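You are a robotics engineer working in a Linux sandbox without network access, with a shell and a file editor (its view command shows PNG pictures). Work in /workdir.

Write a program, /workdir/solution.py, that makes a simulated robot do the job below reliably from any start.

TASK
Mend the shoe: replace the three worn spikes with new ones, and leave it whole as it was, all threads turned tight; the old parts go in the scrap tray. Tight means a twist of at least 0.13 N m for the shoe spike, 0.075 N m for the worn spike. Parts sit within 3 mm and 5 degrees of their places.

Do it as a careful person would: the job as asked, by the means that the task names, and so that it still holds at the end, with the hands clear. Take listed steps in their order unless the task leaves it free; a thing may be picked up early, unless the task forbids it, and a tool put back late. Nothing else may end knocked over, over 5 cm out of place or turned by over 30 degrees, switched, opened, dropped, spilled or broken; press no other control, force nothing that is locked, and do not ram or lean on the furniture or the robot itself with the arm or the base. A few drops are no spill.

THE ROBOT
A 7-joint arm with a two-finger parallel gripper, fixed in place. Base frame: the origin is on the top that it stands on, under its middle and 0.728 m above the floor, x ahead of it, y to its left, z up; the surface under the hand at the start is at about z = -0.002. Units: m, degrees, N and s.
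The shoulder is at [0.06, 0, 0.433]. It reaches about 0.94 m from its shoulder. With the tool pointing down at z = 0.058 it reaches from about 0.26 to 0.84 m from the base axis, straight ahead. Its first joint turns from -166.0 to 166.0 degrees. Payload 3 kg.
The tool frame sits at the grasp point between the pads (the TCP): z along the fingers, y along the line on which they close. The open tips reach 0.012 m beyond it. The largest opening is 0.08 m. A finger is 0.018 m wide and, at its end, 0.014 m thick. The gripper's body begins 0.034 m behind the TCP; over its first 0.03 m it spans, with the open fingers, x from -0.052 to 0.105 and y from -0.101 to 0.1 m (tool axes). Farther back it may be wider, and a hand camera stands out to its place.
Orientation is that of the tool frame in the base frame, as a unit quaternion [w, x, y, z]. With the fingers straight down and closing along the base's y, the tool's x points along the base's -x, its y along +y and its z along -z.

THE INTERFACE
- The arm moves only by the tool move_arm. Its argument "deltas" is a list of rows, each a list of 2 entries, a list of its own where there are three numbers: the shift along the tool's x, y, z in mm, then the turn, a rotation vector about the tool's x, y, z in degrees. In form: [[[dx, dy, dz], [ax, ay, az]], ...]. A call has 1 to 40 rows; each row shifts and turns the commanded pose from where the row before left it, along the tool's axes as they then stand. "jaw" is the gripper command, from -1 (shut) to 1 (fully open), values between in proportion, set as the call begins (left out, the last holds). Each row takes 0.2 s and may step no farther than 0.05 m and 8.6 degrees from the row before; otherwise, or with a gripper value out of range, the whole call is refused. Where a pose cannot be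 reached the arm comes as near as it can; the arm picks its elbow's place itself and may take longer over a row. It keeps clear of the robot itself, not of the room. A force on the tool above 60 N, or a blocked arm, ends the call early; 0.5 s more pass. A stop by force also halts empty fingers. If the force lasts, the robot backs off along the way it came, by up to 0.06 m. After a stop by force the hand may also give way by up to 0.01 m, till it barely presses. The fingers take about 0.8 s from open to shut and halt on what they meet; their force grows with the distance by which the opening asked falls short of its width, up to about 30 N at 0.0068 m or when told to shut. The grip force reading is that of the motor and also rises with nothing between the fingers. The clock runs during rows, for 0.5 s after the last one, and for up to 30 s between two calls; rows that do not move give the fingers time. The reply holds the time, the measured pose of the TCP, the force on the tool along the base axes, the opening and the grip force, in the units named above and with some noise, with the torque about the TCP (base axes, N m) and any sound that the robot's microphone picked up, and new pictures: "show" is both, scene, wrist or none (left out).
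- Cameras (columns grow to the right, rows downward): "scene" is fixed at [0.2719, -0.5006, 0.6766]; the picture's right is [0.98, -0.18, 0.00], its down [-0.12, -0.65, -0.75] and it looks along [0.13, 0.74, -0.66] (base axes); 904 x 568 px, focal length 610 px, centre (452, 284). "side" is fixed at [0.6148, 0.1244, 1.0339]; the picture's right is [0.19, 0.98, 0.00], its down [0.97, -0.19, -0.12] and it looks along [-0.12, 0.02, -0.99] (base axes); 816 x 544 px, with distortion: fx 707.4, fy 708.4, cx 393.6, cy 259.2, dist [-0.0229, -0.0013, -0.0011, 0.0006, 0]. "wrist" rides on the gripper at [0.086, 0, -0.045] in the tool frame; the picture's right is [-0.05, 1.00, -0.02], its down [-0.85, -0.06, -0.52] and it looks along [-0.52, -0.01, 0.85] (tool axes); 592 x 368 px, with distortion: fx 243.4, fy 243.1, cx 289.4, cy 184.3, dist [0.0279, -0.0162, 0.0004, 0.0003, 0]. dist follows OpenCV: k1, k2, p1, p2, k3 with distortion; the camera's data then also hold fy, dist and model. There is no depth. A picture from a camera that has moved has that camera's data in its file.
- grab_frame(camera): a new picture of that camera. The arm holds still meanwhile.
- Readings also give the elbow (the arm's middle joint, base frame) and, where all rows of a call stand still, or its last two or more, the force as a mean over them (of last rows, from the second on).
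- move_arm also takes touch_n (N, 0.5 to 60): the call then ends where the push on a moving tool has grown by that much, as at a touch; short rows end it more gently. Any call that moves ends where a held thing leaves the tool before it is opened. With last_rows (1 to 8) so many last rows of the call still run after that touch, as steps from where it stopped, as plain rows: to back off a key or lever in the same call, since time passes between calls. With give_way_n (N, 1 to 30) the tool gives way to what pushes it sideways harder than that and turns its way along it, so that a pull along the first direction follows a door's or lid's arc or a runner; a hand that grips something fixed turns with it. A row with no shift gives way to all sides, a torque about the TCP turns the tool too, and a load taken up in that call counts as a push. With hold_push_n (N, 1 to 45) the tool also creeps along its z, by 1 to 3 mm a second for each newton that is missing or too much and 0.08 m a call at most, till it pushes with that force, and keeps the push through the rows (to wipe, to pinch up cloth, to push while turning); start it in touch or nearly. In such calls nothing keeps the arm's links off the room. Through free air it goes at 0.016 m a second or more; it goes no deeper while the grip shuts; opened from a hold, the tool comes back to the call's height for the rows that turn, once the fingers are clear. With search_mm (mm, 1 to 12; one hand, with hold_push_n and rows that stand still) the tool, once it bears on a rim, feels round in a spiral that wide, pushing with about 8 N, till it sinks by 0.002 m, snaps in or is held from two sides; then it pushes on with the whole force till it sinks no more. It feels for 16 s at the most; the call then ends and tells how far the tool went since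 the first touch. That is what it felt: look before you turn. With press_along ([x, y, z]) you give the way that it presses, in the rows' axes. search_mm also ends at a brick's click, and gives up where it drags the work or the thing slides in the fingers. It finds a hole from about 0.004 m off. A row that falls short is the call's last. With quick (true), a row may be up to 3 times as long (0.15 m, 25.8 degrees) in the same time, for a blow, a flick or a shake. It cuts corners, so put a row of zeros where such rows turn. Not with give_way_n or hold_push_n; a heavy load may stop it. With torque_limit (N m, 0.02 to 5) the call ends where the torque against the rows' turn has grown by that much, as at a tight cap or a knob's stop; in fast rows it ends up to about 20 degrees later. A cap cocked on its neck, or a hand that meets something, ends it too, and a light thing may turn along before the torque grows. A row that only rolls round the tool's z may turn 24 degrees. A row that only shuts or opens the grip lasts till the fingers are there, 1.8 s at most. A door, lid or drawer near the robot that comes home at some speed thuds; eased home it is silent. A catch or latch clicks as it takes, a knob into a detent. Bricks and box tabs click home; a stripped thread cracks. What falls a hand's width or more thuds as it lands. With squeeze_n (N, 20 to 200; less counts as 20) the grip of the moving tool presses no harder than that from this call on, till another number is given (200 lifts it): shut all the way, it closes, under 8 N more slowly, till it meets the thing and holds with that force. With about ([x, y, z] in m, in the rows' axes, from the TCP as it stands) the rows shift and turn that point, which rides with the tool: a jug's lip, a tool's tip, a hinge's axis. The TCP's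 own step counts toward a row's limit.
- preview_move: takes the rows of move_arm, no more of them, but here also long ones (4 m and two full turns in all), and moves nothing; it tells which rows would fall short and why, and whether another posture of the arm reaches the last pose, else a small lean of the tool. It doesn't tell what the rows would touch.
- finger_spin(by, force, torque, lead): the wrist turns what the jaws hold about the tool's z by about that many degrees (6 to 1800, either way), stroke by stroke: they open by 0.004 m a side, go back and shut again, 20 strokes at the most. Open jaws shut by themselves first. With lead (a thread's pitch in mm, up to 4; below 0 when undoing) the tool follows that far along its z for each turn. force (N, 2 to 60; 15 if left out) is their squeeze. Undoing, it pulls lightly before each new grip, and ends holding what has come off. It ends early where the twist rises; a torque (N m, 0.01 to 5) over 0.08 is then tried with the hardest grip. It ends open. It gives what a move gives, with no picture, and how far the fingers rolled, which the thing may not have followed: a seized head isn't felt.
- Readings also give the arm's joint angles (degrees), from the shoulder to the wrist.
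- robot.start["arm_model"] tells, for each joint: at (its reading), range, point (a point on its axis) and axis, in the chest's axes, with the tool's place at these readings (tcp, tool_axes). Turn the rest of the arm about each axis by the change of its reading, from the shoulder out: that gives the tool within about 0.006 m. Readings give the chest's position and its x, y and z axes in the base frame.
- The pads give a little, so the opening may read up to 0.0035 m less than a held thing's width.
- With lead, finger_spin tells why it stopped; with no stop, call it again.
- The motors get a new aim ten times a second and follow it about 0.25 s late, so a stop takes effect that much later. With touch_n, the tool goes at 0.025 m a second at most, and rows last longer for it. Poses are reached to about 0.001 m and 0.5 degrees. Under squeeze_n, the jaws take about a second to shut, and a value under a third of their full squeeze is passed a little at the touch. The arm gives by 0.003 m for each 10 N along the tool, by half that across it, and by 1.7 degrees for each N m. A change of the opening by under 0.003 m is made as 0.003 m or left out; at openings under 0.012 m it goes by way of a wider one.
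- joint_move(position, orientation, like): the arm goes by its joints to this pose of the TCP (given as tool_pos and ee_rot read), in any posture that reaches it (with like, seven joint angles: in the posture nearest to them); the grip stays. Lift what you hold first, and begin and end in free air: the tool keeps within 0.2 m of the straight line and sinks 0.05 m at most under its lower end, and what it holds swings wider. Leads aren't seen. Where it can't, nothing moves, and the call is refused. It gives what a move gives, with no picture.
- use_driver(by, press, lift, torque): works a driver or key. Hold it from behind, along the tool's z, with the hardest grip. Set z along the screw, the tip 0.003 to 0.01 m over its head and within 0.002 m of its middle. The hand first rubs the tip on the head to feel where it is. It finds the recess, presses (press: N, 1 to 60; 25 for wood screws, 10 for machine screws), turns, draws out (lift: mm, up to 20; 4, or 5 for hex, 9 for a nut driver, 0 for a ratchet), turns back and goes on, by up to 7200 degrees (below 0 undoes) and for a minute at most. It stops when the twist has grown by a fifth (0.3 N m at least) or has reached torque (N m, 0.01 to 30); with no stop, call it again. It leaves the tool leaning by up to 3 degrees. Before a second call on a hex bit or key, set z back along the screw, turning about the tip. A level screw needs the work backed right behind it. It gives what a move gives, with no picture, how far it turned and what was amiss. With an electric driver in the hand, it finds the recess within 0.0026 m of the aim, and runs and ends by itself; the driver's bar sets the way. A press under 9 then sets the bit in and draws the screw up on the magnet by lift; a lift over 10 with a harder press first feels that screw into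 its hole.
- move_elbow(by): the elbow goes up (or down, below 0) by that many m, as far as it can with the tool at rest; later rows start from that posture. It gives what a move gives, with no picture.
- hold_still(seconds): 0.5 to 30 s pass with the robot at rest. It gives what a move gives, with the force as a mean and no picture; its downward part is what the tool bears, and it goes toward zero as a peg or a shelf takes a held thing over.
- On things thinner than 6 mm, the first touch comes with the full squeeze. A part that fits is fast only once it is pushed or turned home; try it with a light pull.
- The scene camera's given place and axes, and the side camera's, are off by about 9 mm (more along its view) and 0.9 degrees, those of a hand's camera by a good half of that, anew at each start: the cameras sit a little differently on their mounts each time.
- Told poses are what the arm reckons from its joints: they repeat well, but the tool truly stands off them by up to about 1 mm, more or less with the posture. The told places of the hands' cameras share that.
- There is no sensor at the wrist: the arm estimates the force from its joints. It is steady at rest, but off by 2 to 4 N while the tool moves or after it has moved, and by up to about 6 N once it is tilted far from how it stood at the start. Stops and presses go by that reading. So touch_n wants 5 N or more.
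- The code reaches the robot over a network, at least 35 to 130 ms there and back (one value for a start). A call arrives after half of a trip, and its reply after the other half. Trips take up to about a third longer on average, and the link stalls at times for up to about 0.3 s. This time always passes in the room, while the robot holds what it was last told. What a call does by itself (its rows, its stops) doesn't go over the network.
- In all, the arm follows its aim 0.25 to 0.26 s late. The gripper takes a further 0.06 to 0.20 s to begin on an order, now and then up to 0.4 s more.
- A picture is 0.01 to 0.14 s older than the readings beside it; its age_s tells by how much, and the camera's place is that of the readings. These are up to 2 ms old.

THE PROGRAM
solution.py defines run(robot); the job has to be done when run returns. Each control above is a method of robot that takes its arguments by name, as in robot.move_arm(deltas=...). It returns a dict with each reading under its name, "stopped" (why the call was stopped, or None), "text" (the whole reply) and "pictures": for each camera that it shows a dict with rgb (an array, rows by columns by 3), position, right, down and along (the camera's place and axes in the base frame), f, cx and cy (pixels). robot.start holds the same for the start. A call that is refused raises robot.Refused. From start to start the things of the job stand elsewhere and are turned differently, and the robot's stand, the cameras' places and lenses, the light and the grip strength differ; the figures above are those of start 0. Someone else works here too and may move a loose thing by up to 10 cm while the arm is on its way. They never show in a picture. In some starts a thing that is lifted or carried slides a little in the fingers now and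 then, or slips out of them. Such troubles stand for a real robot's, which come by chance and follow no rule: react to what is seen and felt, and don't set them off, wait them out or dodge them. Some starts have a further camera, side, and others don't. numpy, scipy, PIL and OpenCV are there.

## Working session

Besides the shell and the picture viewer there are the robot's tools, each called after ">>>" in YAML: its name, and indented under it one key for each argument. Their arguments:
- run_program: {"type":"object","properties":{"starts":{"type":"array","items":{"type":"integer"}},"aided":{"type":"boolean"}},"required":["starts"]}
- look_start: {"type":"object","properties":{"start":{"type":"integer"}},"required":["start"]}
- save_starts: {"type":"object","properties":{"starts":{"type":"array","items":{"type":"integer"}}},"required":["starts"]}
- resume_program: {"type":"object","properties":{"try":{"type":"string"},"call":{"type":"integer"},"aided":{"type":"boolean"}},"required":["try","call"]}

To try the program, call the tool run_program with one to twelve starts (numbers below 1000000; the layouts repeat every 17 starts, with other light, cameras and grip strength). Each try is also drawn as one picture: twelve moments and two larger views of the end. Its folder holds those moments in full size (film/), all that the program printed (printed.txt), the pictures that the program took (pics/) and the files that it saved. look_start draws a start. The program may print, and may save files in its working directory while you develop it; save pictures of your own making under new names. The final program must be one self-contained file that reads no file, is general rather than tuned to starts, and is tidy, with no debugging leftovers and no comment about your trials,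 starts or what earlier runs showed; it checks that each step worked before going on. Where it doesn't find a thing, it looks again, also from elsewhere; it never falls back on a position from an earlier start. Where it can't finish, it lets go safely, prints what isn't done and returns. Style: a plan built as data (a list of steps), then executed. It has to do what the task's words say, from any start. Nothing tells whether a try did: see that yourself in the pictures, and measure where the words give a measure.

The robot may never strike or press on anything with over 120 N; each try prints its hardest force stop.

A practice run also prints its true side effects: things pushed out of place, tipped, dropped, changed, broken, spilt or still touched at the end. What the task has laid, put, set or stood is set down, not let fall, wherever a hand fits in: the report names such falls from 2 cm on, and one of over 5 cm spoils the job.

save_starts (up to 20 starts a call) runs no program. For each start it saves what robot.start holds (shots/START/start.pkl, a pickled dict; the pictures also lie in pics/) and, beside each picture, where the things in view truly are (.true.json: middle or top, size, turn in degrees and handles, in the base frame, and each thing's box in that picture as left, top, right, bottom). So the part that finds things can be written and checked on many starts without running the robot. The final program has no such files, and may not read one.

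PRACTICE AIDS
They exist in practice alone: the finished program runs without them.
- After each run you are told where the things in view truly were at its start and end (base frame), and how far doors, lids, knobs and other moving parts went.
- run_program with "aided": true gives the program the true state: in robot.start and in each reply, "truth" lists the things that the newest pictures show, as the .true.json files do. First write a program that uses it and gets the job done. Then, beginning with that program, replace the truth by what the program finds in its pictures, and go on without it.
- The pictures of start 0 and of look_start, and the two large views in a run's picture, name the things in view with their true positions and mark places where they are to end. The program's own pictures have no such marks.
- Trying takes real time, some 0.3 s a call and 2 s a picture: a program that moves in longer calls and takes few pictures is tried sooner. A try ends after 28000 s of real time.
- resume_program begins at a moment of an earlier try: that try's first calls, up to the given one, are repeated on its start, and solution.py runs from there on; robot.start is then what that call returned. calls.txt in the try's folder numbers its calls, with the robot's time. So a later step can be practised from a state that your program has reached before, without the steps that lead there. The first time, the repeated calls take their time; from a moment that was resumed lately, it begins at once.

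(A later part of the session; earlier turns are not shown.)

```bash
cd /workdir && sed -n 420,900p solution.py
```

```text
        return drawing(view, *moved(step), radius, pixel, half)

    cover = drawn(np.zeros(6))
    orange = cv2.GaussianBlur(belonging(view.patch(pixel, half), cover), (0, 0), 0.7)
    for _ in range(10):
        slopes = np.column_stack([(drawn(step) - drawn(-step)).ravel() / 2 for step in np.eye(6)])
        step = np.linalg.lstsq(slopes, (orange - cover).ravel().astype(float), rcond=0.01)[0]
        place, axes = moved(np.clip(step, -2, 2))
        cover = drawn(np.zeros(6))
    return Match(np.corrcoef(orange.ravel(), cover.ravel())[0, 1], place, axes)


# ---------------------------------------------------------------- the scrap tray

TRAY_RIM, TRAY_FLOOR = 0.023, 0.003
TRAY_GRID = 0.003


@dataclass(eq=False)
class Tray:
    """The blue square tray: its middle at table height, half its width, its turn and its warmth."""
    middle: np.ndarray
    half: float
    turn: float
    shade: float

    def points(self, local, height):
        return self.middle + np.asarray(local) @ [heading(self.turn), heading(self.turn + 90)] + height * UP

    def border(self, inset, height):
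        ways = circle(1.0, count=80)[:, :2]
        return self.points((self.half - inset) * ways / np.linalg.norm(ways, 8, axis=1, keepdims=True), height)

    def is_blue(self, colours):
        return warmth(colours) < 0.3 * self.shade

    def stands_in(self, view):
        colours, shown = view.colours(self.border(0.009, TRAY_RIM / 2))
        return shown.sum() > 20 and self.is_blue(colours[shown]).mean() > 0.75

    def contents(self, views):
        """A grid of points on what lies in the tray."""
        line = np.arange(0.009 - self.half, self.half - 0.009, TRAY_GRID)
        grid = self.points(list(product(line, line)), 0.011)
        votes = sum(shown * np.where(self.is_blue(colours), -1, 1)
                    for colours, shown in (view.colours(grid) for view in views))
        taken = (votes > 0).reshape(len(line), -1).astype(np.uint8)
        return grid[cv2.morphologyEx(taken, cv2.MORPH_OPEN, np.ones((3, 3)), borderValue=0).ravel() > 0]


def blue_squares(view, table):
    image = cv2.GaussianBlur(-warmth(view.rgb), (0, 0), 1.0)
    found = []
    for level in np.arange(0.05, 0.5, 0.05):
        for outline, area in outlines(image, level):
            if area < 400 or area < 0.8 * cv2.contourArea(cv2.convexHull(outline)):
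                continue
            hull = cv2.convexHull(view.on_level(outline, table + 0.7 * TRAY_RIM)[:, :2].astype(np.float32))
            middle, sides, turn = cv2.minAreaRect(hull)
            if max(0.08, 0.82 * max(sides)) < min(sides) < 0.15 and cv2.contourArea(hull) > 0.89 * np.prod(sides):
                shade = -np.median(sample(image, 0.8 * outline + 0.2 * outline.mean(0)))
                found.append(Tray(at_height(middle, table), min(sides) / 2, turn, shade))
    return found


def find_tray(views, table):
    """The blue square on which the views agree, or None."""
    squares = [square for view in views for square in blue_squares(view, table)]
    groups = [[other for other in squares if apart(square.middle, other.middle) < 0.015] for square in squares]
    group = max(groups, key=len, default=[])
    if len(group) < 2:
        return None
    middle, half, shade = (np.median([getattr(square, name) for square in group], 0)
                           for name in ("middle", "half", "shade"))
    return Tray(middle, half, bearing(sum(heading(4 * square.turn) for square in group)) / 4, shade)


# ---------------------------------------------------------------- what stands in the way

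PEDESTAL = (-0.2, 0.15), (-0.22, 0.22), (0.102,)
TALL, TALLEST = 0.055, 0.42


def grain(view):
    """A view's texture with its contrast evened out, and the rows and columns of its edges."""
    usable = cv2.erode(view.usable, np.ones((11, 11)))
    grey = np.sqrt(view.rgb.mean(2) + 10)
    detail = cv2.GaussianBlur(grey, (0, 0), 0.8) - cv2.GaussianBlur(grey, (0, 0), 2.5)
    edges = cv2.Canny(cv2.GaussianBlur((15 * grey).astype(np.uint8), (0, 0), 1), 14, 28, L2gradient=True)
    return usable * detail / np.sqrt(cv2.GaussianBlur(detail ** 2, (0, 0), 3) + 0.0016), np.nonzero(edges * usable)


def edge_points(view, others, grains):
    """The view's edges in space: each lies at the height at which the other views look most like it."""
    texture, edges = grains[view]
    eye, base = view.place[2], np.median([apart(other.place, view.place) for other in others])
    nearness = np.arange(1 / (eye + 0.8), 1 / max(0.12, eye - TALLEST), 1.5 / (view.f * base))
    alike = np.zeros((len(nearness), len(others), len(edges[0])), np.float32)
    for (i, z), (j, other) in product(enumerate(eye - 1 / nearness), enumerate(others)):
        warped = cv2.warpPerspective(grains[other][0], other.from_level(z) @ np.linalg.inv(view.from_level(z)),
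                                     view.size, flags=cv2.INTER_LINEAR | cv2.WARP_INVERSE_MAP)
        shared, whole = (cv2.blur(image, (11, 11))[edges] for image in (warped * texture, warped ** 2 + texture ** 2))
        alike[i, j] = 2 * shared / (whole + 0.1)
    total = np.maximum(alike, 0.3).sum(1)
    best, each = 1 + total[1:-1].argmax(0), np.arange(total.shape[1])
    below, peak, above = (total[best + step, each] for step in (-1, 0, 1))
    rival = np.max(total * (np.abs(np.arange(len(nearness))[:, None] - best) > 3), axis=0)
    sure = ((alike[best, :, each] > 0.7).sum(1) >= 2) & (peak > rival + 0.15)
    between = best + np.clip((above - below) / (4 * peak - 2 * above - 2 * below + 1e-6), -0.5, 0.5)
    heights = eye - 1 / np.interp(between, np.arange(len(nearness)), nearness)
    return view.on_level(np.column_stack(edges[::-1])[sure], heights[sure])


def relief(views):
    """The edge points on which at least two of a set of views, taken at about one height, agree."""
    if len(views) < 3:
        return NO_POINTS
    grains = {view: grain(view) for view in views}
    clouds = [edge_points(view, sorted(views, key=lambda other: apart(other.place, view.place))[1:5], grains)
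              for view in views]
    points, reach = np.vstack(clouds), 0.018 * views[0].place[2]
    support = sum(cKDTree(cloud).query(points, k=3, distance_upper_bound=reach)[0][:, -1] < 1 for cloud in clouds)
    return points[support >= 2]


def bare_table(view, table_warmth):
    """The pixels in and round which a view shows nothing but the table."""
    busy = (np.abs(cv2.GaussianBlur(warmth(view.rgb), (0, 0), 1) - table_warmth) > 0.1).astype(np.uint8)
    busy[grain(view)[1]] = 1
    return 1 - cv2.dilate(busy, np.ones((5, 5)))


def walls(views, table, table_warmth):
    """Points on the walls: they stand on lines beyond which the views show grey instead of table or floor."""
    span = np.arange(-1.3, 1.3, 0.02)
    grid = corners([span, span, [table]])
    grid = grid[(apart(grid, SHOULDER) < 1.3) & ((grid[:, 0] > 0.2) | (np.abs(grid[:, 1]) > 0.3))]
    votes = sum(shown * np.sign(0.65 * table_warmth - warmth(colours))
                for colours, shown in (view.colours(grid) for view in views))
    worth = (votes > 0) - 2 * (votes < 0)
    ways, steps = circle(1.0, count=180), np.arange(0.15, 1.4, 0.01)
    found = [NO_POINTS]
    while True:
        strips = np.array([np.histogram(grid @ way, steps, weights=worth)[0] for way in ways])
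        beyond = np.cumsum(strips[:, ::-1], axis=1)[:, ::-1]
        i, j = np.unravel_index(beyond.argmax(), beyond.shape)
        if beyond[i, j] < 150:
            break
        face = corners([[steps[j] - 0.02], np.arange(-1.1, 1.1, 0.03), np.arange(table, 1.0, 0.03)])
        found.append(face @ [ways[i], np.cross(UP, ways[i]), UP])
        worth[grid @ ways[i] >= steps[j]] = 0
    points = np.vstack(found)
    return points[(apart(points, SHOULDER) > 0.3) & (np.linalg.norm(points - SHOULDER, axis=1) < 1.1)]


def columns(tops, table):
    """Fill the space under each point, down to the table."""
    tops = tops[np.argsort(-tops[:, 2])]
    layers = [tops[np.unique(np.round(tops[:, :2] / 0.005), axis=0, return_index=True)[1]]]
    coarse = tops[np.unique(np.round(tops[:, :2] / 0.008), axis=0, return_index=True)[1]]
    layers += [coarse[coarse[:, 2] > z] * [1, 1, 0] + z * UP for z in np.arange(table + 0.012, TALLEST, 0.015)]
    return np.vstack(layers)


class Room:
    """The table's height and outline, the tops of the things on it, and what is fixed: walls, pedestal, cameras."""

    def __init__(self, cameras):
        self.table = 0.0
        self.sole = self.tops = self.ground = NO_POINTS
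        self.edges = np.array([[0.0, 0.0, -1.0]])
        self.witnesses = []
        plate = corners([np.linspace(*PEDESTAL[0], 25), np.linspace(*PEDESTAL[1], 32), PEDESTAL[2]])
        housings = [camera + corners([(-0.05, 0.0, 0.05)] * 3) for camera in cameras]
        self.gear = np.vstack([plate, plate - 0.04 * UP, plate - 0.08 * UP, *housings])
        self.fixed = self.solid = self.gear

    def begin(self, views, middle, table=0.0, sole=NO_POINTS):
        """Start the map afresh; the views, which show the table round the middle, will weed out false points."""
        self.table, self.sole, self.tops, self.ground = table, sole, sole, NO_POINTS
        table_warmth = np.median([warmth(view.colours(at_height(middle, table) + circle(0.2))[0]) for view in views])
        self.witnesses = [(view, bare_table(view, table_warmth)) for view in views]
        self.fixed = self.solid = np.vstack([self.gear, walls(views, table, table_warmth)])

    def forget(self, middle, radius, height):
        """Drop what was known of the things round a place, up to a height."""
        self.tops = self.tops[(apart(self.tops, middle) > radius) | (self.tops[:, 2] > height)]

    def seen_through(self, points):
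        """For each point, the share of the first views that show the bare table in its place."""
        shown = np.array([view.colours(points)[1] for view, _ in self.witnesses])
        bare = np.array([sample(bare, view.pixel(points)) for view, bare in self.witnesses])
        return (shown * bare).sum(0) / (shown.sum(0) + 2)

    def without_strays(self, tops):
        """A tall thing shows many points; a few that float by themselves, or over the shoe, are false."""
        off_shoe = cKDTree(columns(self.sole, self.table)).query(tops, distance_upper_bound=0.038)[0] > 1
        tall = off_shoe & (tops[:, 2] > self.table + TALL)
        company = cKDTree(tops[tall, :2]).query(tops[:, :2], k=[40], distance_upper_bound=0.05)[0][:, 0] < 1
        return tops[company | ~tall]

    def learn(self, views, lowest=-1.0, highest=1.0):
        points = relief(views)
        points = points[(points[:, 2] > lowest) & (points[:, 2] < highest)]
        if len(points):
            height = points[:, 2] - self.table
            noise = 0.004 + 0.04 * (views[0].place[2] - self.table) ** 2
            through = [self.seen_through(points - share * height[:, None] * UP) for share in (0.0, 0.25, 0.5)]
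            false = (height > TALL) & (through[0] > 0.07) & (np.mean(through, 0) > 0.17)
            self.tops = self.without_strays(np.vstack([self.tops, points[(height > noise) & ~false]]))
            self.ground = np.vstack([self.ground, points[np.abs(height) < noise]])
        if len(self.ground) > 20:
            self.edges = ConvexHull(self.ground[:, :2]).equations
        self.solid = np.vstack([self.fixed, columns(self.tops, self.table)])

    def around(self, place, radius):
        """The obstacles near a place, without the thing of that radius that is to be handled there."""
        own = (apart(self.tops, place) < radius) & (self.tops[:, 2] < place[2] + 0.028)
        points = np.vstack([self.fixed, columns(self.tops[~own], self.table)])
        return points[apart(points, place) < 0.36]

    def overhang(self, points):
        """How far each point lies beyond the part of the table that was seen; below zero within it."""
        return (points[:, :2] @ self.edges[:, :2].T + self.edges[:, 2]).max(1)


# ---------------------------------------------------------------- the arm

FLANGE, KNUCKLE = -0.145 * UP, -0.22 * UP
KNUCKLE_REACH = 0.81
FINGERTIP = 0.012
WIDE_OPEN = 0.08
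STILL = [[0, 0, 0], [0, 0, 0]]
# The hand as boxes (x, y and z range in the tool frame): body, rear housing, camera, its stalk, flange.
HAND = np.array([[(-0.026, 0.026), (-0.102, 0.102), (-0.1, -0.034)],
                 [(-0.052, 0.0), (-0.02, 0.02), (-0.095, -0.05)],
                 [(0.07, 0.108), (-0.018, 0.018), (-0.075, -0.038)],
                 [(0.0, 0.07), (-0.01, 0.01), (-0.095, -0.06)],
                 [(-0.04, 0.04), (-0.095, 0.04), (-0.15, -0.1)]])
HAND_CORNERS = np.vstack([corners(box) for box in HAND])
TRAVEL_HEIGHTS = 0.21, 0.25, 0.31, 0.38, 0.46
LEAST_ROOM, FAIR_ROOM, AMPLE_ROOM = 0.001, 0.007, 0.025
TOUCH_N, GUARD_N = 6, 12
EASY_TWIST = 25
# Angles of joints 2, 4, 5 and 6 from which to seek the posture for a pose.
USUAL_POSTURE = 10, 135, 0, 35
LOW_POSTURES = (40, 155, 0, -15), USUAL_POSTURE, (40, 150, 120, 30), (40, 150, -120, 30)


@dataclass(frozen=True, eq=False)
class Pose:
    """The tool's place, its yaw, its lean about the line on which the fingers close, and that line's slope (roll).

    The wrist camera sits opposite to heading(yaw); a lean above zero lifts it and makes it look more steeply down.
    """
    place: np.ndarray
    yaw: float
    lean: float = 0.0
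    roll: float = 0.0

    @staticmethod
    def of(place, axes):
        lean, roll = bearing([-axes[2, 2], axes[2, 0]]), 90 - angle_between(axes[:, 1], UP)
        return Pose(np.array(place), bearing(axes[:, 1]) - 90, lean, roll)

    @staticmethod
    def putting(local, target, *angles):
        """The pose that brings a point of the tool frame to the target."""
        return Pose(target - Pose(target, *angles).axes @ local, *angles)

    @staticmethod
    def from_polar(reach, azimuth, z, twist, *tilts):
        return Pose(at_height(SHOULDER + reach * heading(azimuth), z), azimuth + twist, *tilts)

    @cached_property
    def polar(self):
        azimuth = bearing(self.place - SHOULDER)
        twist = (self.yaw - azimuth + 135) % 360 - 135
        return np.array([apart(self.place, SHOULDER), azimuth, self.place[2], twist, self.lean, self.roll])

    @cached_property
    def axes(self):
        return Rotation.from_euler("ZXY", [self.yaw, self.roll, 180 + self.lean], degrees=True).as_matrix()

    def carry(self, local):
        return self.place + local @ self.axes.T

    def local(self, points):
        return (points - self.place) @ self.axes

    def shifted(self, by):
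        return replace(self, place=self.place + by)

    def raised(self, by):
        return self.shifted(by * UP)

    def at_least(self, height):
        return self.raised(max(0.0, height - self.place[2]))

    def is_near(self, other, distance, angle):
        turn = np.abs(self.polar - other.polar)[3:].max()
        return np.linalg.norm(self.place - other.place) < distance and turn < angle


def yaws(place, step=10):
    """The yaws that the last joint allows at a place."""
    return bearing(place - SHOULDER) + np.arange(-110, 201, step)


def line(start, end, step=0.025):
    """Poses from start to end, each within one row of the last, on a way that curves round the shoulder."""
    first, last = start.polar, end.polar
    change = last - first
    length = np.linalg.norm([change[0], np.radians(change[1]) * max(first[0], last[0]), change[2]])
    count = 1 + int(max(length / step, (abs(change[5]) + np.hypot(change[1] + change[3], change[4])) / 7.5))
    return [Pose.from_polar(*(first + change * (i + 1) / count)) for i in range(count)]


def finger_boxes(gap):
    return np.array([[(-0.009, 0.009), (-gap / 2 - 0.015, gap / 2 + 0.015), (-0.01, FINGERTIP)],
                     [(-0.011, 0.011), (-gap / 2 - 0.026, gap / 2 + 0.026), (-0.034, -0.01)]])


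def box_distance(points, boxes):
    beyond = np.maximum(np.abs(points[:, None] - boxes.mean(2)) - np.ptp(boxes, axis=2) / 2, 0)
    return np.sqrt(np.einsum("ijk,ijk->ij", beyond, beyond).min(initial=1.0))


def rod_distance(points, start, end):
    share = np.clip((points - start) @ (end - start) / np.sum((end - start) ** 2), 0, 1)
    return np.linalg.norm(points - start - share[:, None] * (end - start), axis=1).min(initial=1.0)


class Linkage:
    """The arm's geometry, for judging poses before going there."""

    def __init__(self, start):
        model, chest = start["arm_model"], np.array(start["chest position"])
        self.readings, self.limits, self.axes = (np.array(model[key], float) for key in ("at", "range", "axis"))
        self.points = np.vstack([model["point"], model["tcp"]]) + chest
        self.tool_axes = Rotation.from_matrix(np.transpose(model["tool_axes"])).as_matrix()

    def links(self, angles):
        """A point on each joint's axis and the tool's place, the joints' axes, and the tool's axes."""
        points, axes, tool_axes = self.points.copy(), self.axes.copy(), self.tool_axes
        for i, change in enumerate(np.radians(angles - self.readings)):
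            turn = cv2.Rodrigues(axes[i] * change)[0]
            points[i:], axes[i:] = (points[i:] - points[i]) @ turn.T + points[i], axes[i:] @ turn.T
            tool_axes = turn @ tool_axes
        return points, axes, tool_axes

    def posture(self, pose, angles, swivel=1.0):
        """The joint angles that reach a pose by the least change from the given ones; None if out of range.

        A swivel under 1 spares the third joint.
        """
        wanted, shares = pose.axes, np.array([1, 1, swivel, 1, 1, 1, 1])
        for _ in range(15):
            points, axes, tool_axes = self.links(angles)
            miss = np.concatenate([pose.place - points[7], 0.3 * cv2.Rodrigues(wanted @ tool_axes.T)[0][:, 0]])
            if np.linalg.norm(miss) < 0.001:
                return angles if np.all((angles > self.limits[:, 0] + 1) & (angles < self.limits[:, 1] - 1)) else None
            slopes = shares * np.vstack([np.cross(axes, points[7] - points[:7]).T, 0.3 * axes.T])
            step = shares * np.degrees(slopes.T @ np.linalg.solve(slopes @ slopes.T + 1e-4 * np.eye(6), miss))
            angles = angles + step * min(1, 20 / np.abs(step).max())
        return None

    def likely_posture(self, pose):
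        """The joint angles for a pose, coming from a posture with the elbow up; None if it is out of reach."""
        if np.linalg.norm(pose.carry(KNUCKLE) - SHOULDER) > KNUCKLE_REACH:
            return None
        _, azimuth, z, twist = pose.polar[:4]
        seeds, swivel = (LOW_POSTURES, 1.0) if z < 0.12 else ([USUAL_POSTURE], 0.4)
        for upper, lower, roll, wrist in seeds:
            last = (225 - twist - roll) % 360 - 225
            angles = self.posture(pose, np.array([azimuth, upper, 0, lower, roll, wrist, last]), swivel)
            if angles is not None and abs(angles[2]) < 55:
                return angles
        return None

    def clearance(self, pose, angles, obstacles):
        """The distance from the wrist and the forearm to the nearest obstacle."""
        points, axes, _ = self.links(angles)
        flange, knuckle = pose.carry(FLANGE), pose.carry(KNUCKLE)
        elbow, wrist, fork = points[3], points[5], points[5] + 0.075 * axes[5]
        rods = (flange, knuckle, 0.045), (knuckle, wrist, 0.049), (wrist, fork, 0.051), (fork, elbow, 0.052)
        high = obstacles[obstacles[:, 2] > min(flange[2], wrist[2], fork[2]) - 0.09]
        return min(rod_distance(high, start, end) - radius for start, end, radius in rods)


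class Arm:
    """Moves the tool clear of the things in the room, and notices when the fingers lose what they hold."""

    def __init__(self, robot, room):
        self.robot, self.room, self.reading = robot, room, robot.start
        self.linkage = Linkage(robot.start)
        self.mount = np.zeros(6)
        self.carrying = False
        self.aim, self.missed = self.pose, []
        view = View(robot.start["pictures"]["wrist"])
        self.camera = self.pose.local(view.place)
        self.camera_tilt = angle_between(view.axes[:, 2], self.pose.axes[:, 2])

    @property
    def pose(self):
        return Pose.of(self.reading["tool_pos"], Rotation.from_quat(np.roll(self.reading["ee_rot"], -1)).as_matrix())

    @property
    def angles(self):
        return np.array(self.reading["joint angles"])

    @property
    def gap(self):
        return self.reading["finger_gap"]

    def do(self, control, **arguments):
        """Run one of the robot's controls; returns why it stopped early, or an empty text."""
        self.reading = getattr(self.robot, control)(**arguments)
        if self.carrying and self.gap < 0.003:
            self.carrying = False
            self.do("hold_still", seconds=2)
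            raise Slipped("the spike slipped out of the fingers")
        return self.reading["stopped"] or ""

    def open(self, gap):
        self.carrying = False
        self.do("move_arm", deltas=[STILL], jaw=float(2 * gap / WIDE_OPEN - 1))

    def grip(self):
        self.do("move_arm", deltas=[STILL], jaw=-1)
        self.carrying = self.gap > 0.003
        if not self.carrying:
            raise Trouble("the fingers closed on nothing")

    def look(self):
        self.do("move_arm", deltas=[STILL])
        reply = self.robot.grab_frame(camera="wrist")
        view = View(reply["pictures"]["wrist"], self.mount, self.pose)
        inner = 0.0 if self.carrying else self.gap / 2 - 0.002
        finger = np.vstack([corners([(-0.012, 0.012), (inner, self.gap / 2 + 0.017), (0.018,)]),
                            corners([(-0.014, 0.014), (inner, self.gap / 2 + 0.03), (-0.04,)])])
        for side in (1, -1):
            view.hide(self.pose.carry(finger * [1, side, 1]))
        return view

    # Planning

    def hand_clearance(self, pose, obstacles, gap):
        local = pose.local(obstacles)
        local = local[np.all(np.abs(local - [0.03, 0, -0.07]) < [0.11, 0.13, 0.11], axis=1)]
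        lowest = pose.carry(HAND_CORNERS)[:, 2].min() - self.room.table
        return min(box_distance(local, HAND), 2 * box_distance(local, finger_boxes(gap)), 3 * lowest, AMPLE_ROOM)

    def clearance(self, pose, obstacles, gap):
        """The room that hand and arm have in a pose, up to what is ample; zero or less where it can't be taken."""
        room = self.hand_clearance(pose, obstacles, gap)
        angles = self.linkage.likely_posture(pose) if room > 0 else None
        return 0.0 if angles is None else min(room, self.linkage.clearance(pose, angles, obstacles))

    def ranked(self, choices, obstacles, gap, least=LEAST_ROOM):
        """Of (cost, pose) choices yield the possible poses, best first; a millimetre of missing room costs 1."""
        heap = [(cost + 0.02 * abs(pose.polar[3] - EASY_TWIST), number, None, pose)
                for number, (cost, pose) in enumerate(choices)]
        heapq.heapify(heap)
        while heap:
            cost, number, misses_counted, pose = heapq.heappop(heap)
            if misses_counted == len(self.missed):
                yield pose
                continue
            if misses_counted is None:
                room = self.clearance(pose, obstacles, gap)
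                if room <= least:
                    continue
                body = pose.carry(corners([(-0.05, 0.08), (-0.1, 0.1), (-0.2, -0.04)]))
                cost += 1000 * (AMPLE_ROOM - room) + 3000 * max(0, 0.01 - room)
                cost += 100 * max(0, self.room.overhang(body).max())
            cost += 25 * sum(pose.is_near(miss, 0.02, 15) for miss in self.missed[misses_counted:])
            heapq.heappush(heap, (cost, number, len(self.missed), pose))

    def has_room(self, pose, angles, room):
        return (self.hand_clearance(pose, self.room.solid, self.gap) >= room
```

```bash
cd /workdir && sed -n 900,1290p solution.py
```

```text
        return (self.hand_clearance(pose, self.room.solid, self.gap) >= room
                and self.linkage.clearance(pose, angles, self.room.solid) >= room)

    def trace(self, stops, angles, room):
        """Follow stops in thought; returns the joint angles at the end, or None where reach or room runs out."""
        if angles is None:
            return None
        for pose in (pose for start, end in zip(stops, stops[1:]) for pose in line(start, end)):
            before, angles = angles, self.linkage.posture(pose, angles)
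            if angles is None or np.abs(angles - before).max() > 35 or not self.has_room(pose, angles, room):
                return None
        return angles

    def ascents(self, pose):
        """Yield lists of stops from a pose up into free air, the plainest first."""
        height = max(pose.place[2], self.room.table + TRAVEL_HEIGHTS[0])
        if height < pose.place[2] + 0.01 and self.clearance(pose, self.room.solid, self.gap) >= AMPLE_ROOM:
            yield [pose]
        detours = np.vstack([0 * UP, circle(0.05, count=8), circle(0.11, count=12)])
        tilted_or_upright = dict.fromkeys([(round(pose.lean), round(pose.roll)), (0, 0)])
        for aside, share, tilts in product(detours, (1.0, 0.55, 0.1), tilted_or_upright):
            between = Pose(pose.place + aside + share * (height - pose.place[2]) * UP, pose.yaw, *tilts)
            reach, azimuth, _, twist = between.polar[:4]
            top = Pose.from_polar(np.clip(reach, 0.34, 0.68), azimuth, height, twist)
            if not any(stop.is_near(miss, 0.01, 5) for stop, miss in product((between, top), self.missed)):
                yield [pose, between, top]

    def room_to_keep(self, pose):
        """What a way from or to a pose has to keep clear: most of what there is at the pose itself."""
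        return 0.7 * self.clearance(pose, self.room.solid, self.gap) - 0.001

    def way_up(self):
        room = self.room_to_keep(self.pose)
        clear = (stops for stops in self.ascents(self.pose) if self.trace(stops, self.angles, room) is not None)
        return next(chain(clear, self.ascents(self.pose)))

    def way_down(self, end, target):
        """Stops from free air to an end from which the arm can go on to the target; None if there is no such way."""
        room = self.room_to_keep(end)
        for stops in self.ascents(end):
            angles = self.trace(stops[::-1], self.linkage.likely_posture(stops[-1]), room)
            if self.trace([end, target], angles, -np.inf) is not None:
                return stops[::-1]
        return None

    def is_straight_ahead(self, target):
        """Whether the straight way to the target is clear and leaves the arm in about its usual posture."""
        angles, usual = self.trace([self.pose, target], self.angles, AMPLE_ROOM), self.linkage.likely_posture(target)
        return angles is not None and usual is not None and np.abs(angles - usual).max() < 25

    def can_swing(self, first, last):
        """Whether the joints can turn evenly from the first angles to the last, clear of all things."""
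        for angles in np.linspace(first, last, 25):
            points, _, axes = self.linkage.links(angles)
            if not self.has_room(Pose.of(points[7], axes), angles, AMPLE_ROOM):
                return False
        return True

    def rows(self, poses):
        place, axes, rows = self.pose.place, self.pose.axes, []
        for pose in poses:
            turn = Rotation.from_matrix(axes.T @ pose.axes).as_rotvec(degrees=True)
            rows.append([(1000 * (pose.place - place) @ axes).tolist(), turn.tolist()])
            place, axes = pose.place, pose.axes
        return rows

    def in_reach(self, stops):
        legs = [line(start, end) for start, end in zip([self.pose, *stops], stops)]
        stride = 1 + sum(map(len, legs)) // 32
        rows = self.rows([pose for leg in legs for pose in leg[::-stride][::-1]])
        reply = self.robot.preview_move(deltas=rows)
        return "would fall short" not in reply

    # Moving

    def follow(self, target, step=0.025, **options):
        """Go straight to the target; returns why the move stopped early, or an empty text."""
        poses = line(self.pose, target, step)
        for first in range(0, len(poses), 40):
            stopped = self.do("move_arm", deltas=self.rows(poses[first:first + 40]), **options)
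            if stopped:
                return stopped
        return ""

    def move(self, target, gently=True):
        """Go straight to the target, which has to be reached without meeting anything."""
        start = self.pose
        stopped = self.follow(target, **({"touch_n": GUARD_N} if gently else {}))
        if stopped or np.linalg.norm(self.pose.place - target.place) > 0.005:
            self.missed += [self.aim, target]
            self.follow(start, step=0.01)
            raise Stuck(f"the arm did not get to its place ({stopped or 'out of reach'})")

    def settle(self, target):
        """Take up the last fraction of a millimetre."""
        for _ in range(2):
            if np.linalg.norm(self.pose.place - target.place) > 0.0008:
                self.follow(target, step=0.005)

    def touch(self, target):
        """Creep toward the target; tells whether something was met on the way."""
        return bool(self.follow(target, step=0.001, touch_n=TOUCH_N))

    def held_back(self):
        """Pull lightly on what the fingers hold; tells whether it stays put."""
        start = self.pose
        for _ in range(3):
            if self.follow(start.raised(0.008), step=0.001, touch_n=GUARD_N):
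                break
            if self.pose.place[2] > start.place[2] + 0.006:
                return False
        self.follow(start.raised(0.001), step=0.002)
        return True

    def rise(self, by):
        self.follow(self.pose.raised(by), step=0.008)

    def travel(self, stops):
        for stop in stops:
            if not stop.is_near(self.pose, 0.003, 1):
                self.move(stop, gently=self.trace([self.pose, stop], self.angles, AMPLE_ROOM) is None)

    def turn_joints(self, angles):
        points, _, axes = self.linkage.links(angles)
        orientation = np.roll(Rotation.from_matrix(axes).as_quat(), 1)
        with suppress(self.robot.Refused):
            self.do("joint_move", position=points[7].tolist(), orientation=orientation.tolist(), like=angles.tolist())
            return True
        return False

    def swing(self, last):
        """Turn the joints evenly to the given angles, in parts if the whole is refused; tells whether it worked."""
        for parts in (1, 4, 9):
            taken = [self.turn_joints(angles) for angles in np.linspace(self.angles, last, parts + 1)[1:]]
            if taken[-1]:
                return True
        return False

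    def cross(self, target):
        """Go up, then over to a pose in free air, arriving in the usual posture; tells whether there was a way."""
        self.travel(self.way_up())
        for climb, height in product((True, False), self.room.table + np.array(TRAVEL_HEIGHTS) - 0.01):
            start = self.pose.at_least(height) if climb else self.pose
            first = self.angles if start.is_near(self.pose, 0.003, 1) else self.linkage.posture(start, self.angles)
            last = self.linkage.likely_posture(target.at_least(height))
            if first is not None and last is not None and self.can_swing(first, last):
                self.travel([start])
                if self.swing(last):
                    self.travel([target])
                    return True
        if self.trace([self.pose, target], self.angles, AMPLE_ROOM) is None:
            return False
        self.travel([target])
        return True

    def visit(self, poses, above=0.0):
        """Go to the first of the poses that can be reached, stopping so far above it; returns that pose or None."""
        for pose in islice(poses, 25):
            self.aim, end = pose, pose.raised(above)
            direct = self.is_straight_ahead(end)
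            stops = [end] if direct else self.way_down(end, pose)
            if stops and (direct or self.cross(stops[0])) and self.in_reach(stops + [pose]):
                self.travel(stops)
                return pose
            self.missed.append(pose)
        return None

    def reach(self, choices, obstacles, gap, above):
        """Go so far above the best of the (cost, pose) choices; returns that pose."""
        pose = self.visit(self.ranked(choices, obstacles, gap), above)
        if pose is None:
            raise Trouble("the hand finds no way there")
        return pose


# ---------------------------------------------------------------- looking round

WORN_SPIKES = 3
HOVER = 0.03


class Scout:
    """Finds the shoe's seats, the loose spikes and the tray with the wrist camera."""

    def __init__(self, arm):
        self.arm, self.room = arm, arm.room
        self.radius = USUAL_RADIUS
        self.shoe = self.tray = self.least_orange = None
        self.seats, self.spares, self.overview = [], [], []
        self.vacant = None
        self.scrap = NO_POINTS

    def ring(self, middle, height, radius, count, slant=12):
        """Free poses that put the camera on a circle above a place, looking down and slanting inward."""
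        azimuth = bearing(middle - SHOULDER)
        middle = at_height(SHOULDER + np.clip(apart(middle, SHOULDER), 0.3, 0.66) * heading(azimuth), height)
        poses = [Pose.putting(self.arm.camera, middle - radius * heading(yaw), yaw, self.arm.camera_tilt - slant)
                 for yaw in azimuth + np.linspace(-100, 185, count)]
        return [pose for pose in poses if self.arm.clearance(pose, self.room.solid, self.arm.gap) >= AMPLE_ROOM]

    def look_from(self, poses):
        views = []
        for pose in sorted(poses, key=lambda pose: pose.polar[3], reverse=bool(self.arm.pose.polar[3] > 45)):
            with suppress(Stuck):
                if self.arm.visit([pose]):
                    views.append(self.arm.look())
        return views

    def scan(self, place):
        """Views from all round a place, as close as the things there allow; they also renew the map."""
        for inward, height in product((0.0, 0.35, 0.7), self.shoe[2] + np.array([0.16, 0.24, 0.34])):
            poses = self.ring(place + inward * (self.shoe - place), height, 0.2 * height, 6)
            if len(poses) >= 4:
                break
        views = self.look_from(poses)
        if len(views) >= 3:
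            self.room.forget(place, 0.12, self.room.table + 0.05)
            self.room.learn(views, highest=self.shoe[2] + 0.012)
        return views

    def set_mount(self, mount, views):
        self.arm.mount = mount
        for view in views:
            view.correct(mount)

    def likely_shoe_places(self):
        views = [View(picture) for picture in self.arm.robot.start["pictures"].values()]
        points = np.array([view.on_level(blob.pixel, USUAL_SOLE_HEIGHT) for view in views for blob in sole_blobs(view)])
        groups = [points[apart(points, point) < 0.15] for point in points if apart(point, SHOULDER) < 0.85]
        crowded = [max(groups, key=len).mean(0)] if groups else []
        ahead = self.arm.pose.polar[1]
        return crowded + [SHOULDER + 0.42 * heading(ahead + turn) for turn in (0, 50, -50, -100, 100)]

    def find_shoe(self):
        """Views from high up that show the shoe."""
        self.arm.move(self.arm.pose.at_least(TRAVEL_HEIGHTS[-1]), gently=False)
        every_view = []
        for place in self.likely_shoe_places():
            views = self.look_from(self.ring(place, 0.64, 0.12, 6))
            seen = [blob for view in views for blob in sole_blobs(view)]
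            every_view += views
            self.set_mount(rough_mount(seen), every_view)
            if views:
                self.room.begin(every_view, place)
            marks = spots(seen, SOLE_HEIGHTS, 0.016, 3)
            if len(marks) >= 4:
                self.shoe = np.median([mark.place for mark in marks], 0)
                return views
        raise Trouble("the shoe is not to be seen")

    def on_sole(self, views):
        """The spikes on the sole, the most orange first."""
        marks = spots([blob for view in views for blob in sole_blobs(view, self.shoe[2])], SOLE_HEIGHTS, 0.016, 5)
        marks = [mark for mark in marks if apart(mark.place, self.shoe) < 0.22]
        marks = [mark for mark in marks if len(mark.blobs) >= 0.45 * len(marks[0].blobs)]
        marks = sorted((mark for mark in marks if abs(mark.place[2] - marks[0].place[2]) < 0.02),
                       key=lambda mark: -mark.orangeness)
        if len(marks) <= WORN_SPIKES or marks[-WORN_SPIKES].orangeness > 0.7 * marks[-WORN_SPIKES - 1].orangeness:
            raise Trouble("the worn spikes can't be told from the sound ones")
        return marks

    @property
    def filled(self):
        return np.array([seat for seat in self.seats if seat is not self.vacant])

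    def loose(self, seen):
        """The places, other than the filled seats, on which blobs agree."""
        return [spot for spot in spots(seen, (self.room.table - 0.02, self.shoe[2] + 0.03), 0.006, 3)
                if apart(self.filled, spot.place).min() > 1.6 * self.radius]

    def sole(self, views):
        """Points, 4 mm apart, on the grey of the sole."""
        line = np.arange(-0.22, 0.22, 0.004)
        grid = self.shoe + corners([line, line, [-self.radius]])
        grid = grid[np.min([apart(grid, seat) for seat in self.seats], 0) < 0.05]
        warm = sum(shown & (warmth(colours) > 0.07) for colours, shown in (view.colours(grid) for view in views))
        return grid[warm <= 0.15 * len(views)]

    def chart(self, rings, marks, felt_height=None):
        """Set the camera right by the marks on the sole, then place everything that the rings of views show."""
        views = [view for ring in rings for view in ring]
        self.set_mount(calibrate(marks, felt_height), views)
        self.seats = [mark.place for mark in marks]
        self.shoe = np.mean(self.seats, 0)
        self.radius = 0.9 * np.median([mark.radius for mark in marks[:-WORN_SPIKES]])
        shades = [mark.orangeness for mark in marks]
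        self.least_orange = 0.35 * np.median(shades[:-WORN_SPIKES]) + 0.65 * np.median(shades[-WORN_SPIKES:])
        seen = [blob for view in views for blob in orange_blobs(view, 0.0, self.least_orange)]
        spares = spots(seen, (-0.04, 0.05), 0.006, 3)
        self.spares = [spot.centred() for spot in spares[:WORN_SPIKES]]
        table = np.median(self.spares, 0)[2] - STEM_END * self.radius if self.spares else 0.0
        self.tray = find_tray(views, table)
        self.room.begin(views, self.shoe, table, self.sole(views))
        self.room.learn(rings[1])
        self.room.learn(rings[0], lowest=self.shoe[2] + 0.04)
        for ring in rings[2:]:
            self.room.learn(ring, highest=self.shoe[2] + 0.012)

    def feel_height(self, place):
        """The height of a seated spike's middle, by a touch on its top with shut fingers."""
        top = place + HEAD_TOP * self.radius * UP
        self.arm.open(0.0)
        choices = [(0, Pose.putting(FINGERTIP * UP, top, yaw)) for yaw in yaws(top)]
        pose = self.arm.reach(choices, self.room.around(place, 0.06), 0.0, HOVER)
        if not self.arm.touch(pose.raised(-0.02)):
            raise Trouble("nothing is felt where the shoe was seen")
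        felt = self.arm.pose.place[2] - FINGERTIP - HEAD_TOP * self.radius
        self.arm.rise(HOVER)
        return felt

    def survey(self):
        high = self.find_shoe()
        self.overview = self.look_from(self.ring(self.shoe, 0.5, 0.15, 8))
        self.chart([high, self.overview], self.on_sole(high + self.overview))
        close = self.look_from(self.ring(self.shoe, self.shoe[2] + 0.19, 0.09, 5, slant=28))
        marks = self.on_sole(high + self.overview + close)
        self.chart([high, self.overview, close], marks, self.feel_height(marks[0].place))

    def wide_views(self):
        """Yield rings of views that between them cover the table."""
        yield self.look_from([view.pose for view in self.overview])
        for turn in (-35, 35):
            middle = SHOULDER + 0.55 * heading(bearing(self.shoe - SHOULDER) + turn)
            yield self.look_from(self.ring(middle, 0.5, 0.15, 6))

    def new_spikes(self, views):
        height = self.room.table + 0.03
        return self.loose([blob for view in views for blob in orange_blobs(view, height, self.least_orange)])

    def find_spare(self):
        """A loose new spike, as seen just now from close by."""
        search = self.wide_views()
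        while True:
            while self.spares:
                last_seen = self.spares.pop(0)
                found = self.new_spikes(self.scan(last_seen))
                nearest = min(found, key=lambda spot: apart(spot.place, last_seen), default=None)
                if nearest and apart(nearest.place, last_seen) < 0.04:
                    return nearest
                if nearest and all(apart(nearest.place, other) > 0.02 for other in self.spares):
                    self.spares.insert(0, nearest.place)
            views = next(search, None)
            if views is None:
                raise Trouble("no loose new spike is to be seen")
            self.spares = sorted((spot.place for spot in self.new_spikes(views)[:WORN_SPIKES]), key=lambda p: -p[2])

    def find_dropped(self):
        """The place of a worn spike that lies where none lay at first."""
        levels, seen = np.array([self.room.table, self.shoe[2] - 0.5 * self.radius]), []
        for view in next(self.wide_views()):
            earlier = min(self.overview, key=lambda other: apart(other.place, view.place))
            seen += [blob for z in levels for blob in new_blobs(view, earlier, z)]
        found = self.loose(seen)
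        for spot in found:
            if spot.orangeness < 1.15 * self.least_orange and apart(spot.place, self.tray.middle) > self.tray.half:
                self.scan(spot.place)
                return at_height(spot.place, levels[np.abs(levels - spot.place[2]).argmin()] + 0.7 * self.radius)
        raise Trouble("the worn spike is not to be seen")

    def look_into_tray(self):
        """Place the tray and its contents anew; returns about how many spikes lie in it."""
        nearby = [self.scan(self.tray.middle)] if self.tray else []
        for views in chain(nearby, self.wide_views()):
            tray = find_tray(views, self.room.table)
            if tray:
                self.tray, self.scrap = tray, tray.contents(views)
                return self.scrapped
        raise Trouble("the scrap tray is not to be seen")

    @property
    def scrapped(self):
        return len(self.scrap) * TRAY_GRID ** 2 / (np.pi * self.radius ** 2)

    def free_places(self):
        """A few places on the table, at an easy reach, far from its edges and from all things, tall ones above all."""
        azimuths = bearing(self.shoe - SHOULDER) + np.arange(-70, 71, 7)
        places = np.array([at_height(SHOULDER + reach * heading(azimuth), self.room.table)
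                           for reach, azimuth in product((0.48, 0.54, 0.6, 0.66), azimuths)])
        margins = np.minimum(0.5 * (self.room.solid[:, 2] - self.room.table), 0.18)
        space = np.minimum([np.min(apart(self.room.solid, place) - margins) for place in places],
                           -0.8 * self.room.overhang(places))
        return places[np.argsort(0.05 * apart(places, self.arm.pose.place) - np.minimum(space, 0.13))[:3]]


# ---------------------------------------------------------------- the work

# Where a spike's middle lies in the tool frame when it is turned in its seat, and when it is carried.
SEAT_GRIP, CARRY_GRIP = 0.009 * UP, 0.0075 * UP
PITCH = 0.003
THREAD_LENGTH = 0.0033
TORQUE = 0.22
```

```bash
cd /workdir && sed -n 1290,1630p solution.py
```

```text
TORQUE = 0.22
FULL_STROKE = 120
PAD_GIVE = 0.0013
LEANS = range(-25, 51, 5)
# For the room that a grasp has to have: how far off the middle of the pads it may take a spike.
PAD_OFFSETS = {FAIR_ROOM: (0.0, -0.004, 0.004), LEAST_ROOM: (0.0, -0.004, 0.004, -0.0075, 0.0075)}
LEAST_LIKENESS, CLEAR_LIKENESS = 0.8, 0.9


class Cobbler:
    """The steps of the repair; each one checks its result and raises Trouble if it is amiss."""

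    def __init__(self, scout):
        self.scout, self.arm, self.room = scout, scout.arm, scout.room
        self.held = CARRY_GRIP
        self.scrap_before = 0.0

    @property
    def opening(self):
        return 2 * self.scout.radius + 0.009

    def see(self, place):
        """A view from the wrist, and in it the best match for the new spike that is expected at a place."""
        view = self.arm.look()
        fit = match(view, place, self.scout.radius, resting=not self.arm.carrying)
        return view, fit

    def see_resting(self, place):
        view, fit = self.see(place)
        if not fit.likeness > LEAST_LIKENESS:
            self.arm.missed.append(self.arm.aim)
            raise Trouble("the new spike is not where it was expected")
        return view, fit

    def see_held(self):
        """Where the backdrop spoils the sight of the held spike, the hand looks again from free air."""
        sights = [self.see(self.arm.pose.carry(self.held))]
        for twist in (-30, 80):
            aloft = Pose.from_polar(0.5, bearing(self.scout.shoe - SHOULDER), self.scout.shoe[2] + 0.15, twist, 30)
            if not sights[-1][1].likeness > CLEAR_LIKENESS and self.arm.visit([aloft, aloft.raised(0.15)]):
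                sights.append(self.see(self.arm.pose.carry(self.held)))
        return max(sights, key=lambda sight: sight[1].likeness)

    # At a seat

    def go_over(self, seat, clockwise):
        """Hover over a seat; returns the yaw at which strokes begin and how far there is room to turn."""
        obstacles, turns = self.room.around(seat, 0.06), yaws(seat)
        room = np.array([self.arm.clearance(Pose.putting(SEAT_GRIP, seat, yaw), obstacles, self.opening)
                         for yaw in turns])
        sweeps = [(first, first + count) for count in (12, 9, 6, 3) for first in range(len(turns) - count)]
        first, last = max(sweeps, key=lambda s: 1000 * room[s[0]:s[1] + 1].min() + (s[1] - s[0])
                          - 0.05 * abs(s[0] + s[1] - len(turns)))
        pose = Pose.putting(SEAT_GRIP, seat, turns[last if clockwise else first])
        if room[first:last + 1].min() < LEAST_ROOM or not self.arm.visit([pose], HOVER):
            raise Trouble("there is no room to turn the spike")
        return pose.yaw, float(turns[last] - turns[first])

    def stroke(self, seat, climb, yaw, **spin):
        """Turn the spike that stands so far above its seat by one stroke; returns why that ended early."""
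        pose = Pose.putting(SEAT_GRIP, seat + climb * UP, yaw)
        self.arm.move(pose)
        stopped = self.arm.do("finger_spin", lead=1000 * PITCH * float(np.sign(spin["by"])), **spin)
        return stopped

    def unscrew(self, seat):
        self.arm.open(self.opening)
        yaw, sweep = self.go_over(seat, clockwise=False)
        for force, turned in product((30, 60), np.arange(0, 840, sweep)):
            stopped = self.stroke(seat, min(PITCH * turned / 360, THREAD_LENGTH), yaw, by=-sweep, force=force)
            if "come off" in stopped or "hold nothing" in stopped:
                self.arm.carrying = "come off" in stopped
                break
            if sweep < FULL_STROKE:
                self.arm.grip()
                if not self.arm.held_back():
                    break
                self.arm.open(self.opening)
        else:
            raise Trouble("the worn spike does not come off")
        if self.arm.carrying:
            self.scout.radius = (self.arm.gap + PAD_GIVE) / 2
        self.scout.vacant, self.scrap_before = seat, self.scout.scrapped
        self.arm.rise(HOVER)

    def snug_up(self):
        """A stroke eases the spike back by a few degrees as it ends; a plain roll leaves it against its stop."""
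        self.arm.grip()
        self.arm.do("move_arm", deltas=[[[0, 0, 0], [0, 0, 2]]] * 6, torque_limit=1.5 * TORQUE)
        self.arm.open(self.opening)

    def tighten(self, seat, climb=0.0):
        """Turn a spike until two strokes in a row meet the full twist, and see that it sits down."""
        self.arm.open(self.opening)
        yaw, sweep = self.go_over(seat, clockwise=True)
        was_tight = False
        for turned in np.arange(0, 1200, sweep):
            left = max(0.0, climb - PITCH * turned / 360)
            stopped = self.stroke(seat, left, yaw, by=sweep, force=30, torque=TORQUE)
            if "hold nothing" in stopped:
                raise Trouble("the fingers find no spike in the seat")
            if "torque asked" in stopped and was_tight:
                break
            was_tight = "torque asked" in stopped
        else:
            raise Trouble("the spike does not come tight")
        self.snug_up()
        self.arm.rise(HOVER)
        view, fit = self.see_resting(seat)
        if np.linalg.norm(view.nearest_in_line(fit.place, seat) - seat) > 0.003:
            raise Trouble("the spike does not sit down in its seat")

    def screw_home(self, seat):
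        self.tighten(seat, THREAD_LENGTH - PITCH / 3)

    def insert(self, seat):
        """Bring a new spike to the seat and start it in the thread."""
        try:
            if not self.is_threaded(seat):
                self.fetch()
                self.start_thread(seat)
        except Slipped:
            self.scout.spares.clear()
            raise
        self.arm.open(self.opening)
        self.scout.vacant = None

    def is_threaded(self, seat):
        at_seat = np.linalg.norm(self.arm.pose.carry(CARRY_GRIP) - seat) < 0.012
        return self.arm.carrying and at_seat and self.arm.held_back()

    def free_backdrop(self, pose):
        """The angle, up to what is ample, by which the camera sees the held spike apart from the seated ones."""
        rays = np.vstack([pose.carry(self.held), self.scout.filled]) - pose.carry(self.arm.camera)
        rays /= np.linalg.norm(rays, axis=1, keepdims=True)
        return min(22, *angle_between(rays[1:], rays[0]))

    def start_thread(self, seat):
        yaw, sweep = self.go_over(seat, clockwise=True)
        outlooks = [Pose.putting(SEAT_GRIP, seat + above * UP, yaw - turn)
                    for above, turn in product((HOVER, 2 * HOVER, 3 * HOVER), np.arange(0, sweep + 1, 10))]
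        self.arm.travel([max(outlooks, key=self.free_backdrop)])
        held, lean, misfit = self.in_hand()
        if misfit > 1.3:
            raise Trouble("the new spike has shifted in the fingers")
        if apart(self.arm.pose.place, seat) > 0.01:
            self.go_over(seat, clockwise=True)
        pose = Pose.putting(held, seat, yaw, lean)
        self.arm.travel([pose.raised(HOVER)])
        for search in (0, 4, 7):
            self.arm.move(pose.raised(0.01))
            self.arm.settle(pose.raised(0.01))
            self.arm.touch(pose.raised(-0.003))
            if search:
                self.arm.do("move_arm", deltas=[STILL] * 10, hold_push_n=8, search_mm=search)
            turn = min(sweep, 60)
            sunk = self.arm.pose.carry(held) - PITCH * turn / 360 * UP
            self.arm.follow(Pose.putting(held, sunk, yaw - turn, lean))
            if self.is_threaded(seat):
                return
        raise Trouble("the new spike does not take the thread")

    # On the table

    def over_table(self, local, place, *angles):
        """The pose that brings a point of the tool to a place, but keeps the fingertips off the table."""
        pose = Pose.putting(local, place, *angles)
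        tips = pose.carry(np.array([[-0.009, 0, FINGERTIP], [0.009, 0, FINGERTIP]]))[:, 2].min()
        return pose.raised(max(0.0, self.room.table + 0.0025 - tips))

    def grasps(self, place, axis, gap, offsets):
        """(cost, pose) choices for taking a spike so far off the pads' middle; wider jaws take it in from one side."""
        aside = (gap - self.opening) / 2
        choices = []
        for yaw, lean, x, y in product(yaws(place, 5), LEANS, offsets, {aside, -aside}):
            pose = self.over_table(CARRY_GRIP + [x, y, 0], place, yaw, lean)
            askew = angle_between(-pose.axes[:, 2], axis)
            choices.append((0.5 * askew + 15 * (askew > 7) + 200 * abs(axis @ pose.axes[:, 1]) + 3000 * abs(x), pose))
        return choices

    def hover_over(self, place, axis):
        """Go above the grasp that best lines up with a spike's axis and has room; returns that grasp."""
        obstacles = self.room.around(place, 2.2 * self.scout.radius)
        for (least, offsets), gap in product(PAD_OFFSETS.items(), (self.opening, WIDE_OPEN)):
            self.arm.open(gap)
            choices = self.grasps(place, axis, gap, offsets)
            grasp = self.arm.visit(self.arm.ranked(choices, obstacles, gap, least), HOVER)
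            if grasp:
                return grasp
        raise Trouble("the spike lies where the hand can't get at it")

    def close_on(self, grasp, place):
        self.arm.move(grasp.raised(HOVER / 2))
        self.arm.move(grasp)
        self.arm.settle(grasp)
        self.arm.grip()
        self.held = self.arm.pose.local(place) * [1, 0, 1]
        self.arm.move(grasp.raised(HOVER))

    def take_new(self):
        spot, axis = self.scout.find_spare(), UP
        self.scout.spares.append(spot.place)
        for _ in range(3):
            grasp = self.hover_over(spot.place, axis)
            view, fit = self.see_resting(spot.place)
            if angle_between(fit.axis, axis) < 14:
                break
            axis = -UP if fit.axis[2] < -0.9 else fit.axis
        expected = spot.centred() if axis is UP else spot.place
        place = view.nearest_in_line(fit.place, expected, trust=(1.0, 1.0, 0.4))
        if apart(place, expected) > 0.0045 or abs(place[2] - expected[2]) > 0.009:
            raise Trouble("the new spike has moved")
        self.close_on(self.over_table(grasp.local(spot.place), place, grasp.yaw, grasp.lean), place)
        self.scout.spares.pop()

    def in_hand(self):
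        """The held new spike's place in the tool frame, the lean that stands it up, and its misfit (under 1: good)."""
        view, fit = self.see_held()
        if not fit.likeness > LEAST_LIKENESS:
            return CARRY_GRIP, 0.0, np.inf
        pose = view.pose
        held, axis = pose.local(view.nearest_in_line(fit.place, pose.carry(self.held))), fit.axis @ pose.axes
        lean = bearing([-axis[2], axis[0]])
        return held, lean, max(abs(lean) / 10, abs(axis[1]) / 0.16, np.linalg.norm(held - CARRY_GRIP) / 0.003)

    def fetch(self):
        """Get a new spike straight into the fingers; one that sits askew is stood on the table and taken anew."""
        for _ in range(8):
            if not self.arm.carrying:
                self.take_new()
            held, lean, misfit = self.in_hand()
            if misfit < 1:
                return
            self.scout.spares.insert(0, self.put_aside(held, lean))
        raise Trouble("the new spike can't be gripped straight")

    def put_aside(self, held=CARRY_GRIP, upright=0.0):
        """Set the held spike down on a free part of the table, leaning as nearly as may be by the given angle."""
        places = self.scout.free_places() + STEM_END * self.scout.radius * UP
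        choices = [(abs((lean - upright + 180) % 360 - 180) + 3 * number, self.over_table(held, place, yaw, lean))
                   for number, place in enumerate(places) for yaw, lean in product(yaws(place, 15), LEANS)]
        pose = self.arm.reach(choices, self.room.solid, self.opening, HOVER)
        self.set_down(pose)
        return pose.carry(held)

    def set_down(self, pose):
        self.arm.move(pose.raised(0.012))
        if not self.arm.touch(pose.raised(-0.01)):
            raise Trouble("nothing is felt under the spike")
        self.arm.rise(0.001)
        self.arm.open(self.opening)
        self.arm.rise(HOVER)

    def lay_in_tray(self):
        """Set the held spike down in the tray, beside those that are there."""
        tray, scrap, radius = self.scout.tray, self.scout.scrap, self.scout.radius
        middle = tray.middle + (TRAY_FLOOR + STEM_END * radius) * UP
        places = [place for place in middle + np.vstack([0 * UP, circle(2 * radius + 0.006, count=12)])
                  if np.all(apart(scrap, place) > radius + 0.001)]
        choices = [(0.5 * abs(lean), Pose.putting(SEAT_GRIP, place, yaw, lean))
                   for place in places for yaw, lean in product(yaws(place, 15), (0, -12, 12, -24, 24))]
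        obstacles = np.vstack([self.room.around(middle, 1.5 * tray.half), tray.border(0.003, TRAY_RIM), scrap])
        pose = self.arm.reach(choices, obstacles, self.opening, HOVER)
        if not tray.stands_in(self.arm.look()):
            self.scout.look_into_tray()
            raise Trouble("the scrap tray has moved")
        self.set_down(pose)

    def scrap(self):
        """Get the worn spike into the tray, even if it was lost on the way."""
        for _ in range(3):
            if self.arm.carrying:
                self.lay_in_tray()
            if self.scout.look_into_tray() > self.scrap_before + 0.4:
                return
            place = self.scout.find_dropped()
            self.close_on(self.hover_over(place, UP), place)
        raise Trouble("the worn spike does not stay in the tray")

    def let_go(self):
        """Leave the fingers empty and the hand in free air."""
        with suppress(Trouble, self.arm.robot.Refused):
            if self.arm.carrying:
                self.put_aside()
        with suppress(Trouble, self.arm.robot.Refused):
            self.arm.travel(self.arm.way_up())
            self.arm.travel([self.arm.pose.at_least(TRAVEL_HEIGHTS[2])])


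# ---------------------------------------------------------------- the plan

Step = namedtuple("Step", "label action needs", defaults=[None])
ATTEMPTS = 8
# Pictures that show too little to reckon with fail a step like any other trouble.
MISHAPS = Trouble, ValueError, cv2.error


def make_plan(scout, cobbler):
    """The steps of the job in their order; a step is left out if the one that it needs has failed."""
    find_tray_step = Step("find the scrap tray", scout.look_into_tray)
    plan = [find_tray_step]
    for number, seat in enumerate(scout.seats[-WORN_SPIKES:], 1):
        remove = Step(f"unscrew worn spike {number}", partial(cobbler.unscrew, seat), find_tray_step)
        scrap = Step(f"lay worn spike {number} in the scrap tray", cobbler.scrap, remove)
        insert = Step(f"start new spike {number} in its thread", partial(cobbler.insert, seat), remove)
        tighten = Step(f"turn new spike {number} tight", partial(cobbler.screw_home, seat), insert)
        plan += [remove, scrap, insert, tighten]
    for number, seat in enumerate(scout.seats[:-WORN_SPIKES], 1):
        plan.append(Step(f"make sure that sound spike {number} is tight", partial(cobbler.tighten, seat)))
    return plan


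def attempt(robot, step):
    """Try a step until it works; tells whether it did."""
    for _ in range(ATTEMPTS):
        try:
            step.action()
            return True
        except (*MISHAPS, robot.Refused) as trouble:
            print(f"{step.label}: {trouble}")
    return False


def run(robot):
    cameras = [picture["position"] for name, picture in robot.start["pictures"].items() if name != "wrist"]
    scout = Scout(Arm(robot, Room(cameras)))
    cobbler = Cobbler(scout)
    if not attempt(robot, Step("look the work over", scout.survey)):
        cobbler.let_go()
        print("Not done: no spike was replaced.")
        return
    undone = []
    for step in make_plan(scout, cobbler):
        if step.needs in undone or not attempt(robot, step):
            undone.append(step)
            cobbler.let_go()
    cobbler.let_go()
    print("Not done: " + "; ".join(step.label for step in undone) if undone else "The shoe is mended.")
```

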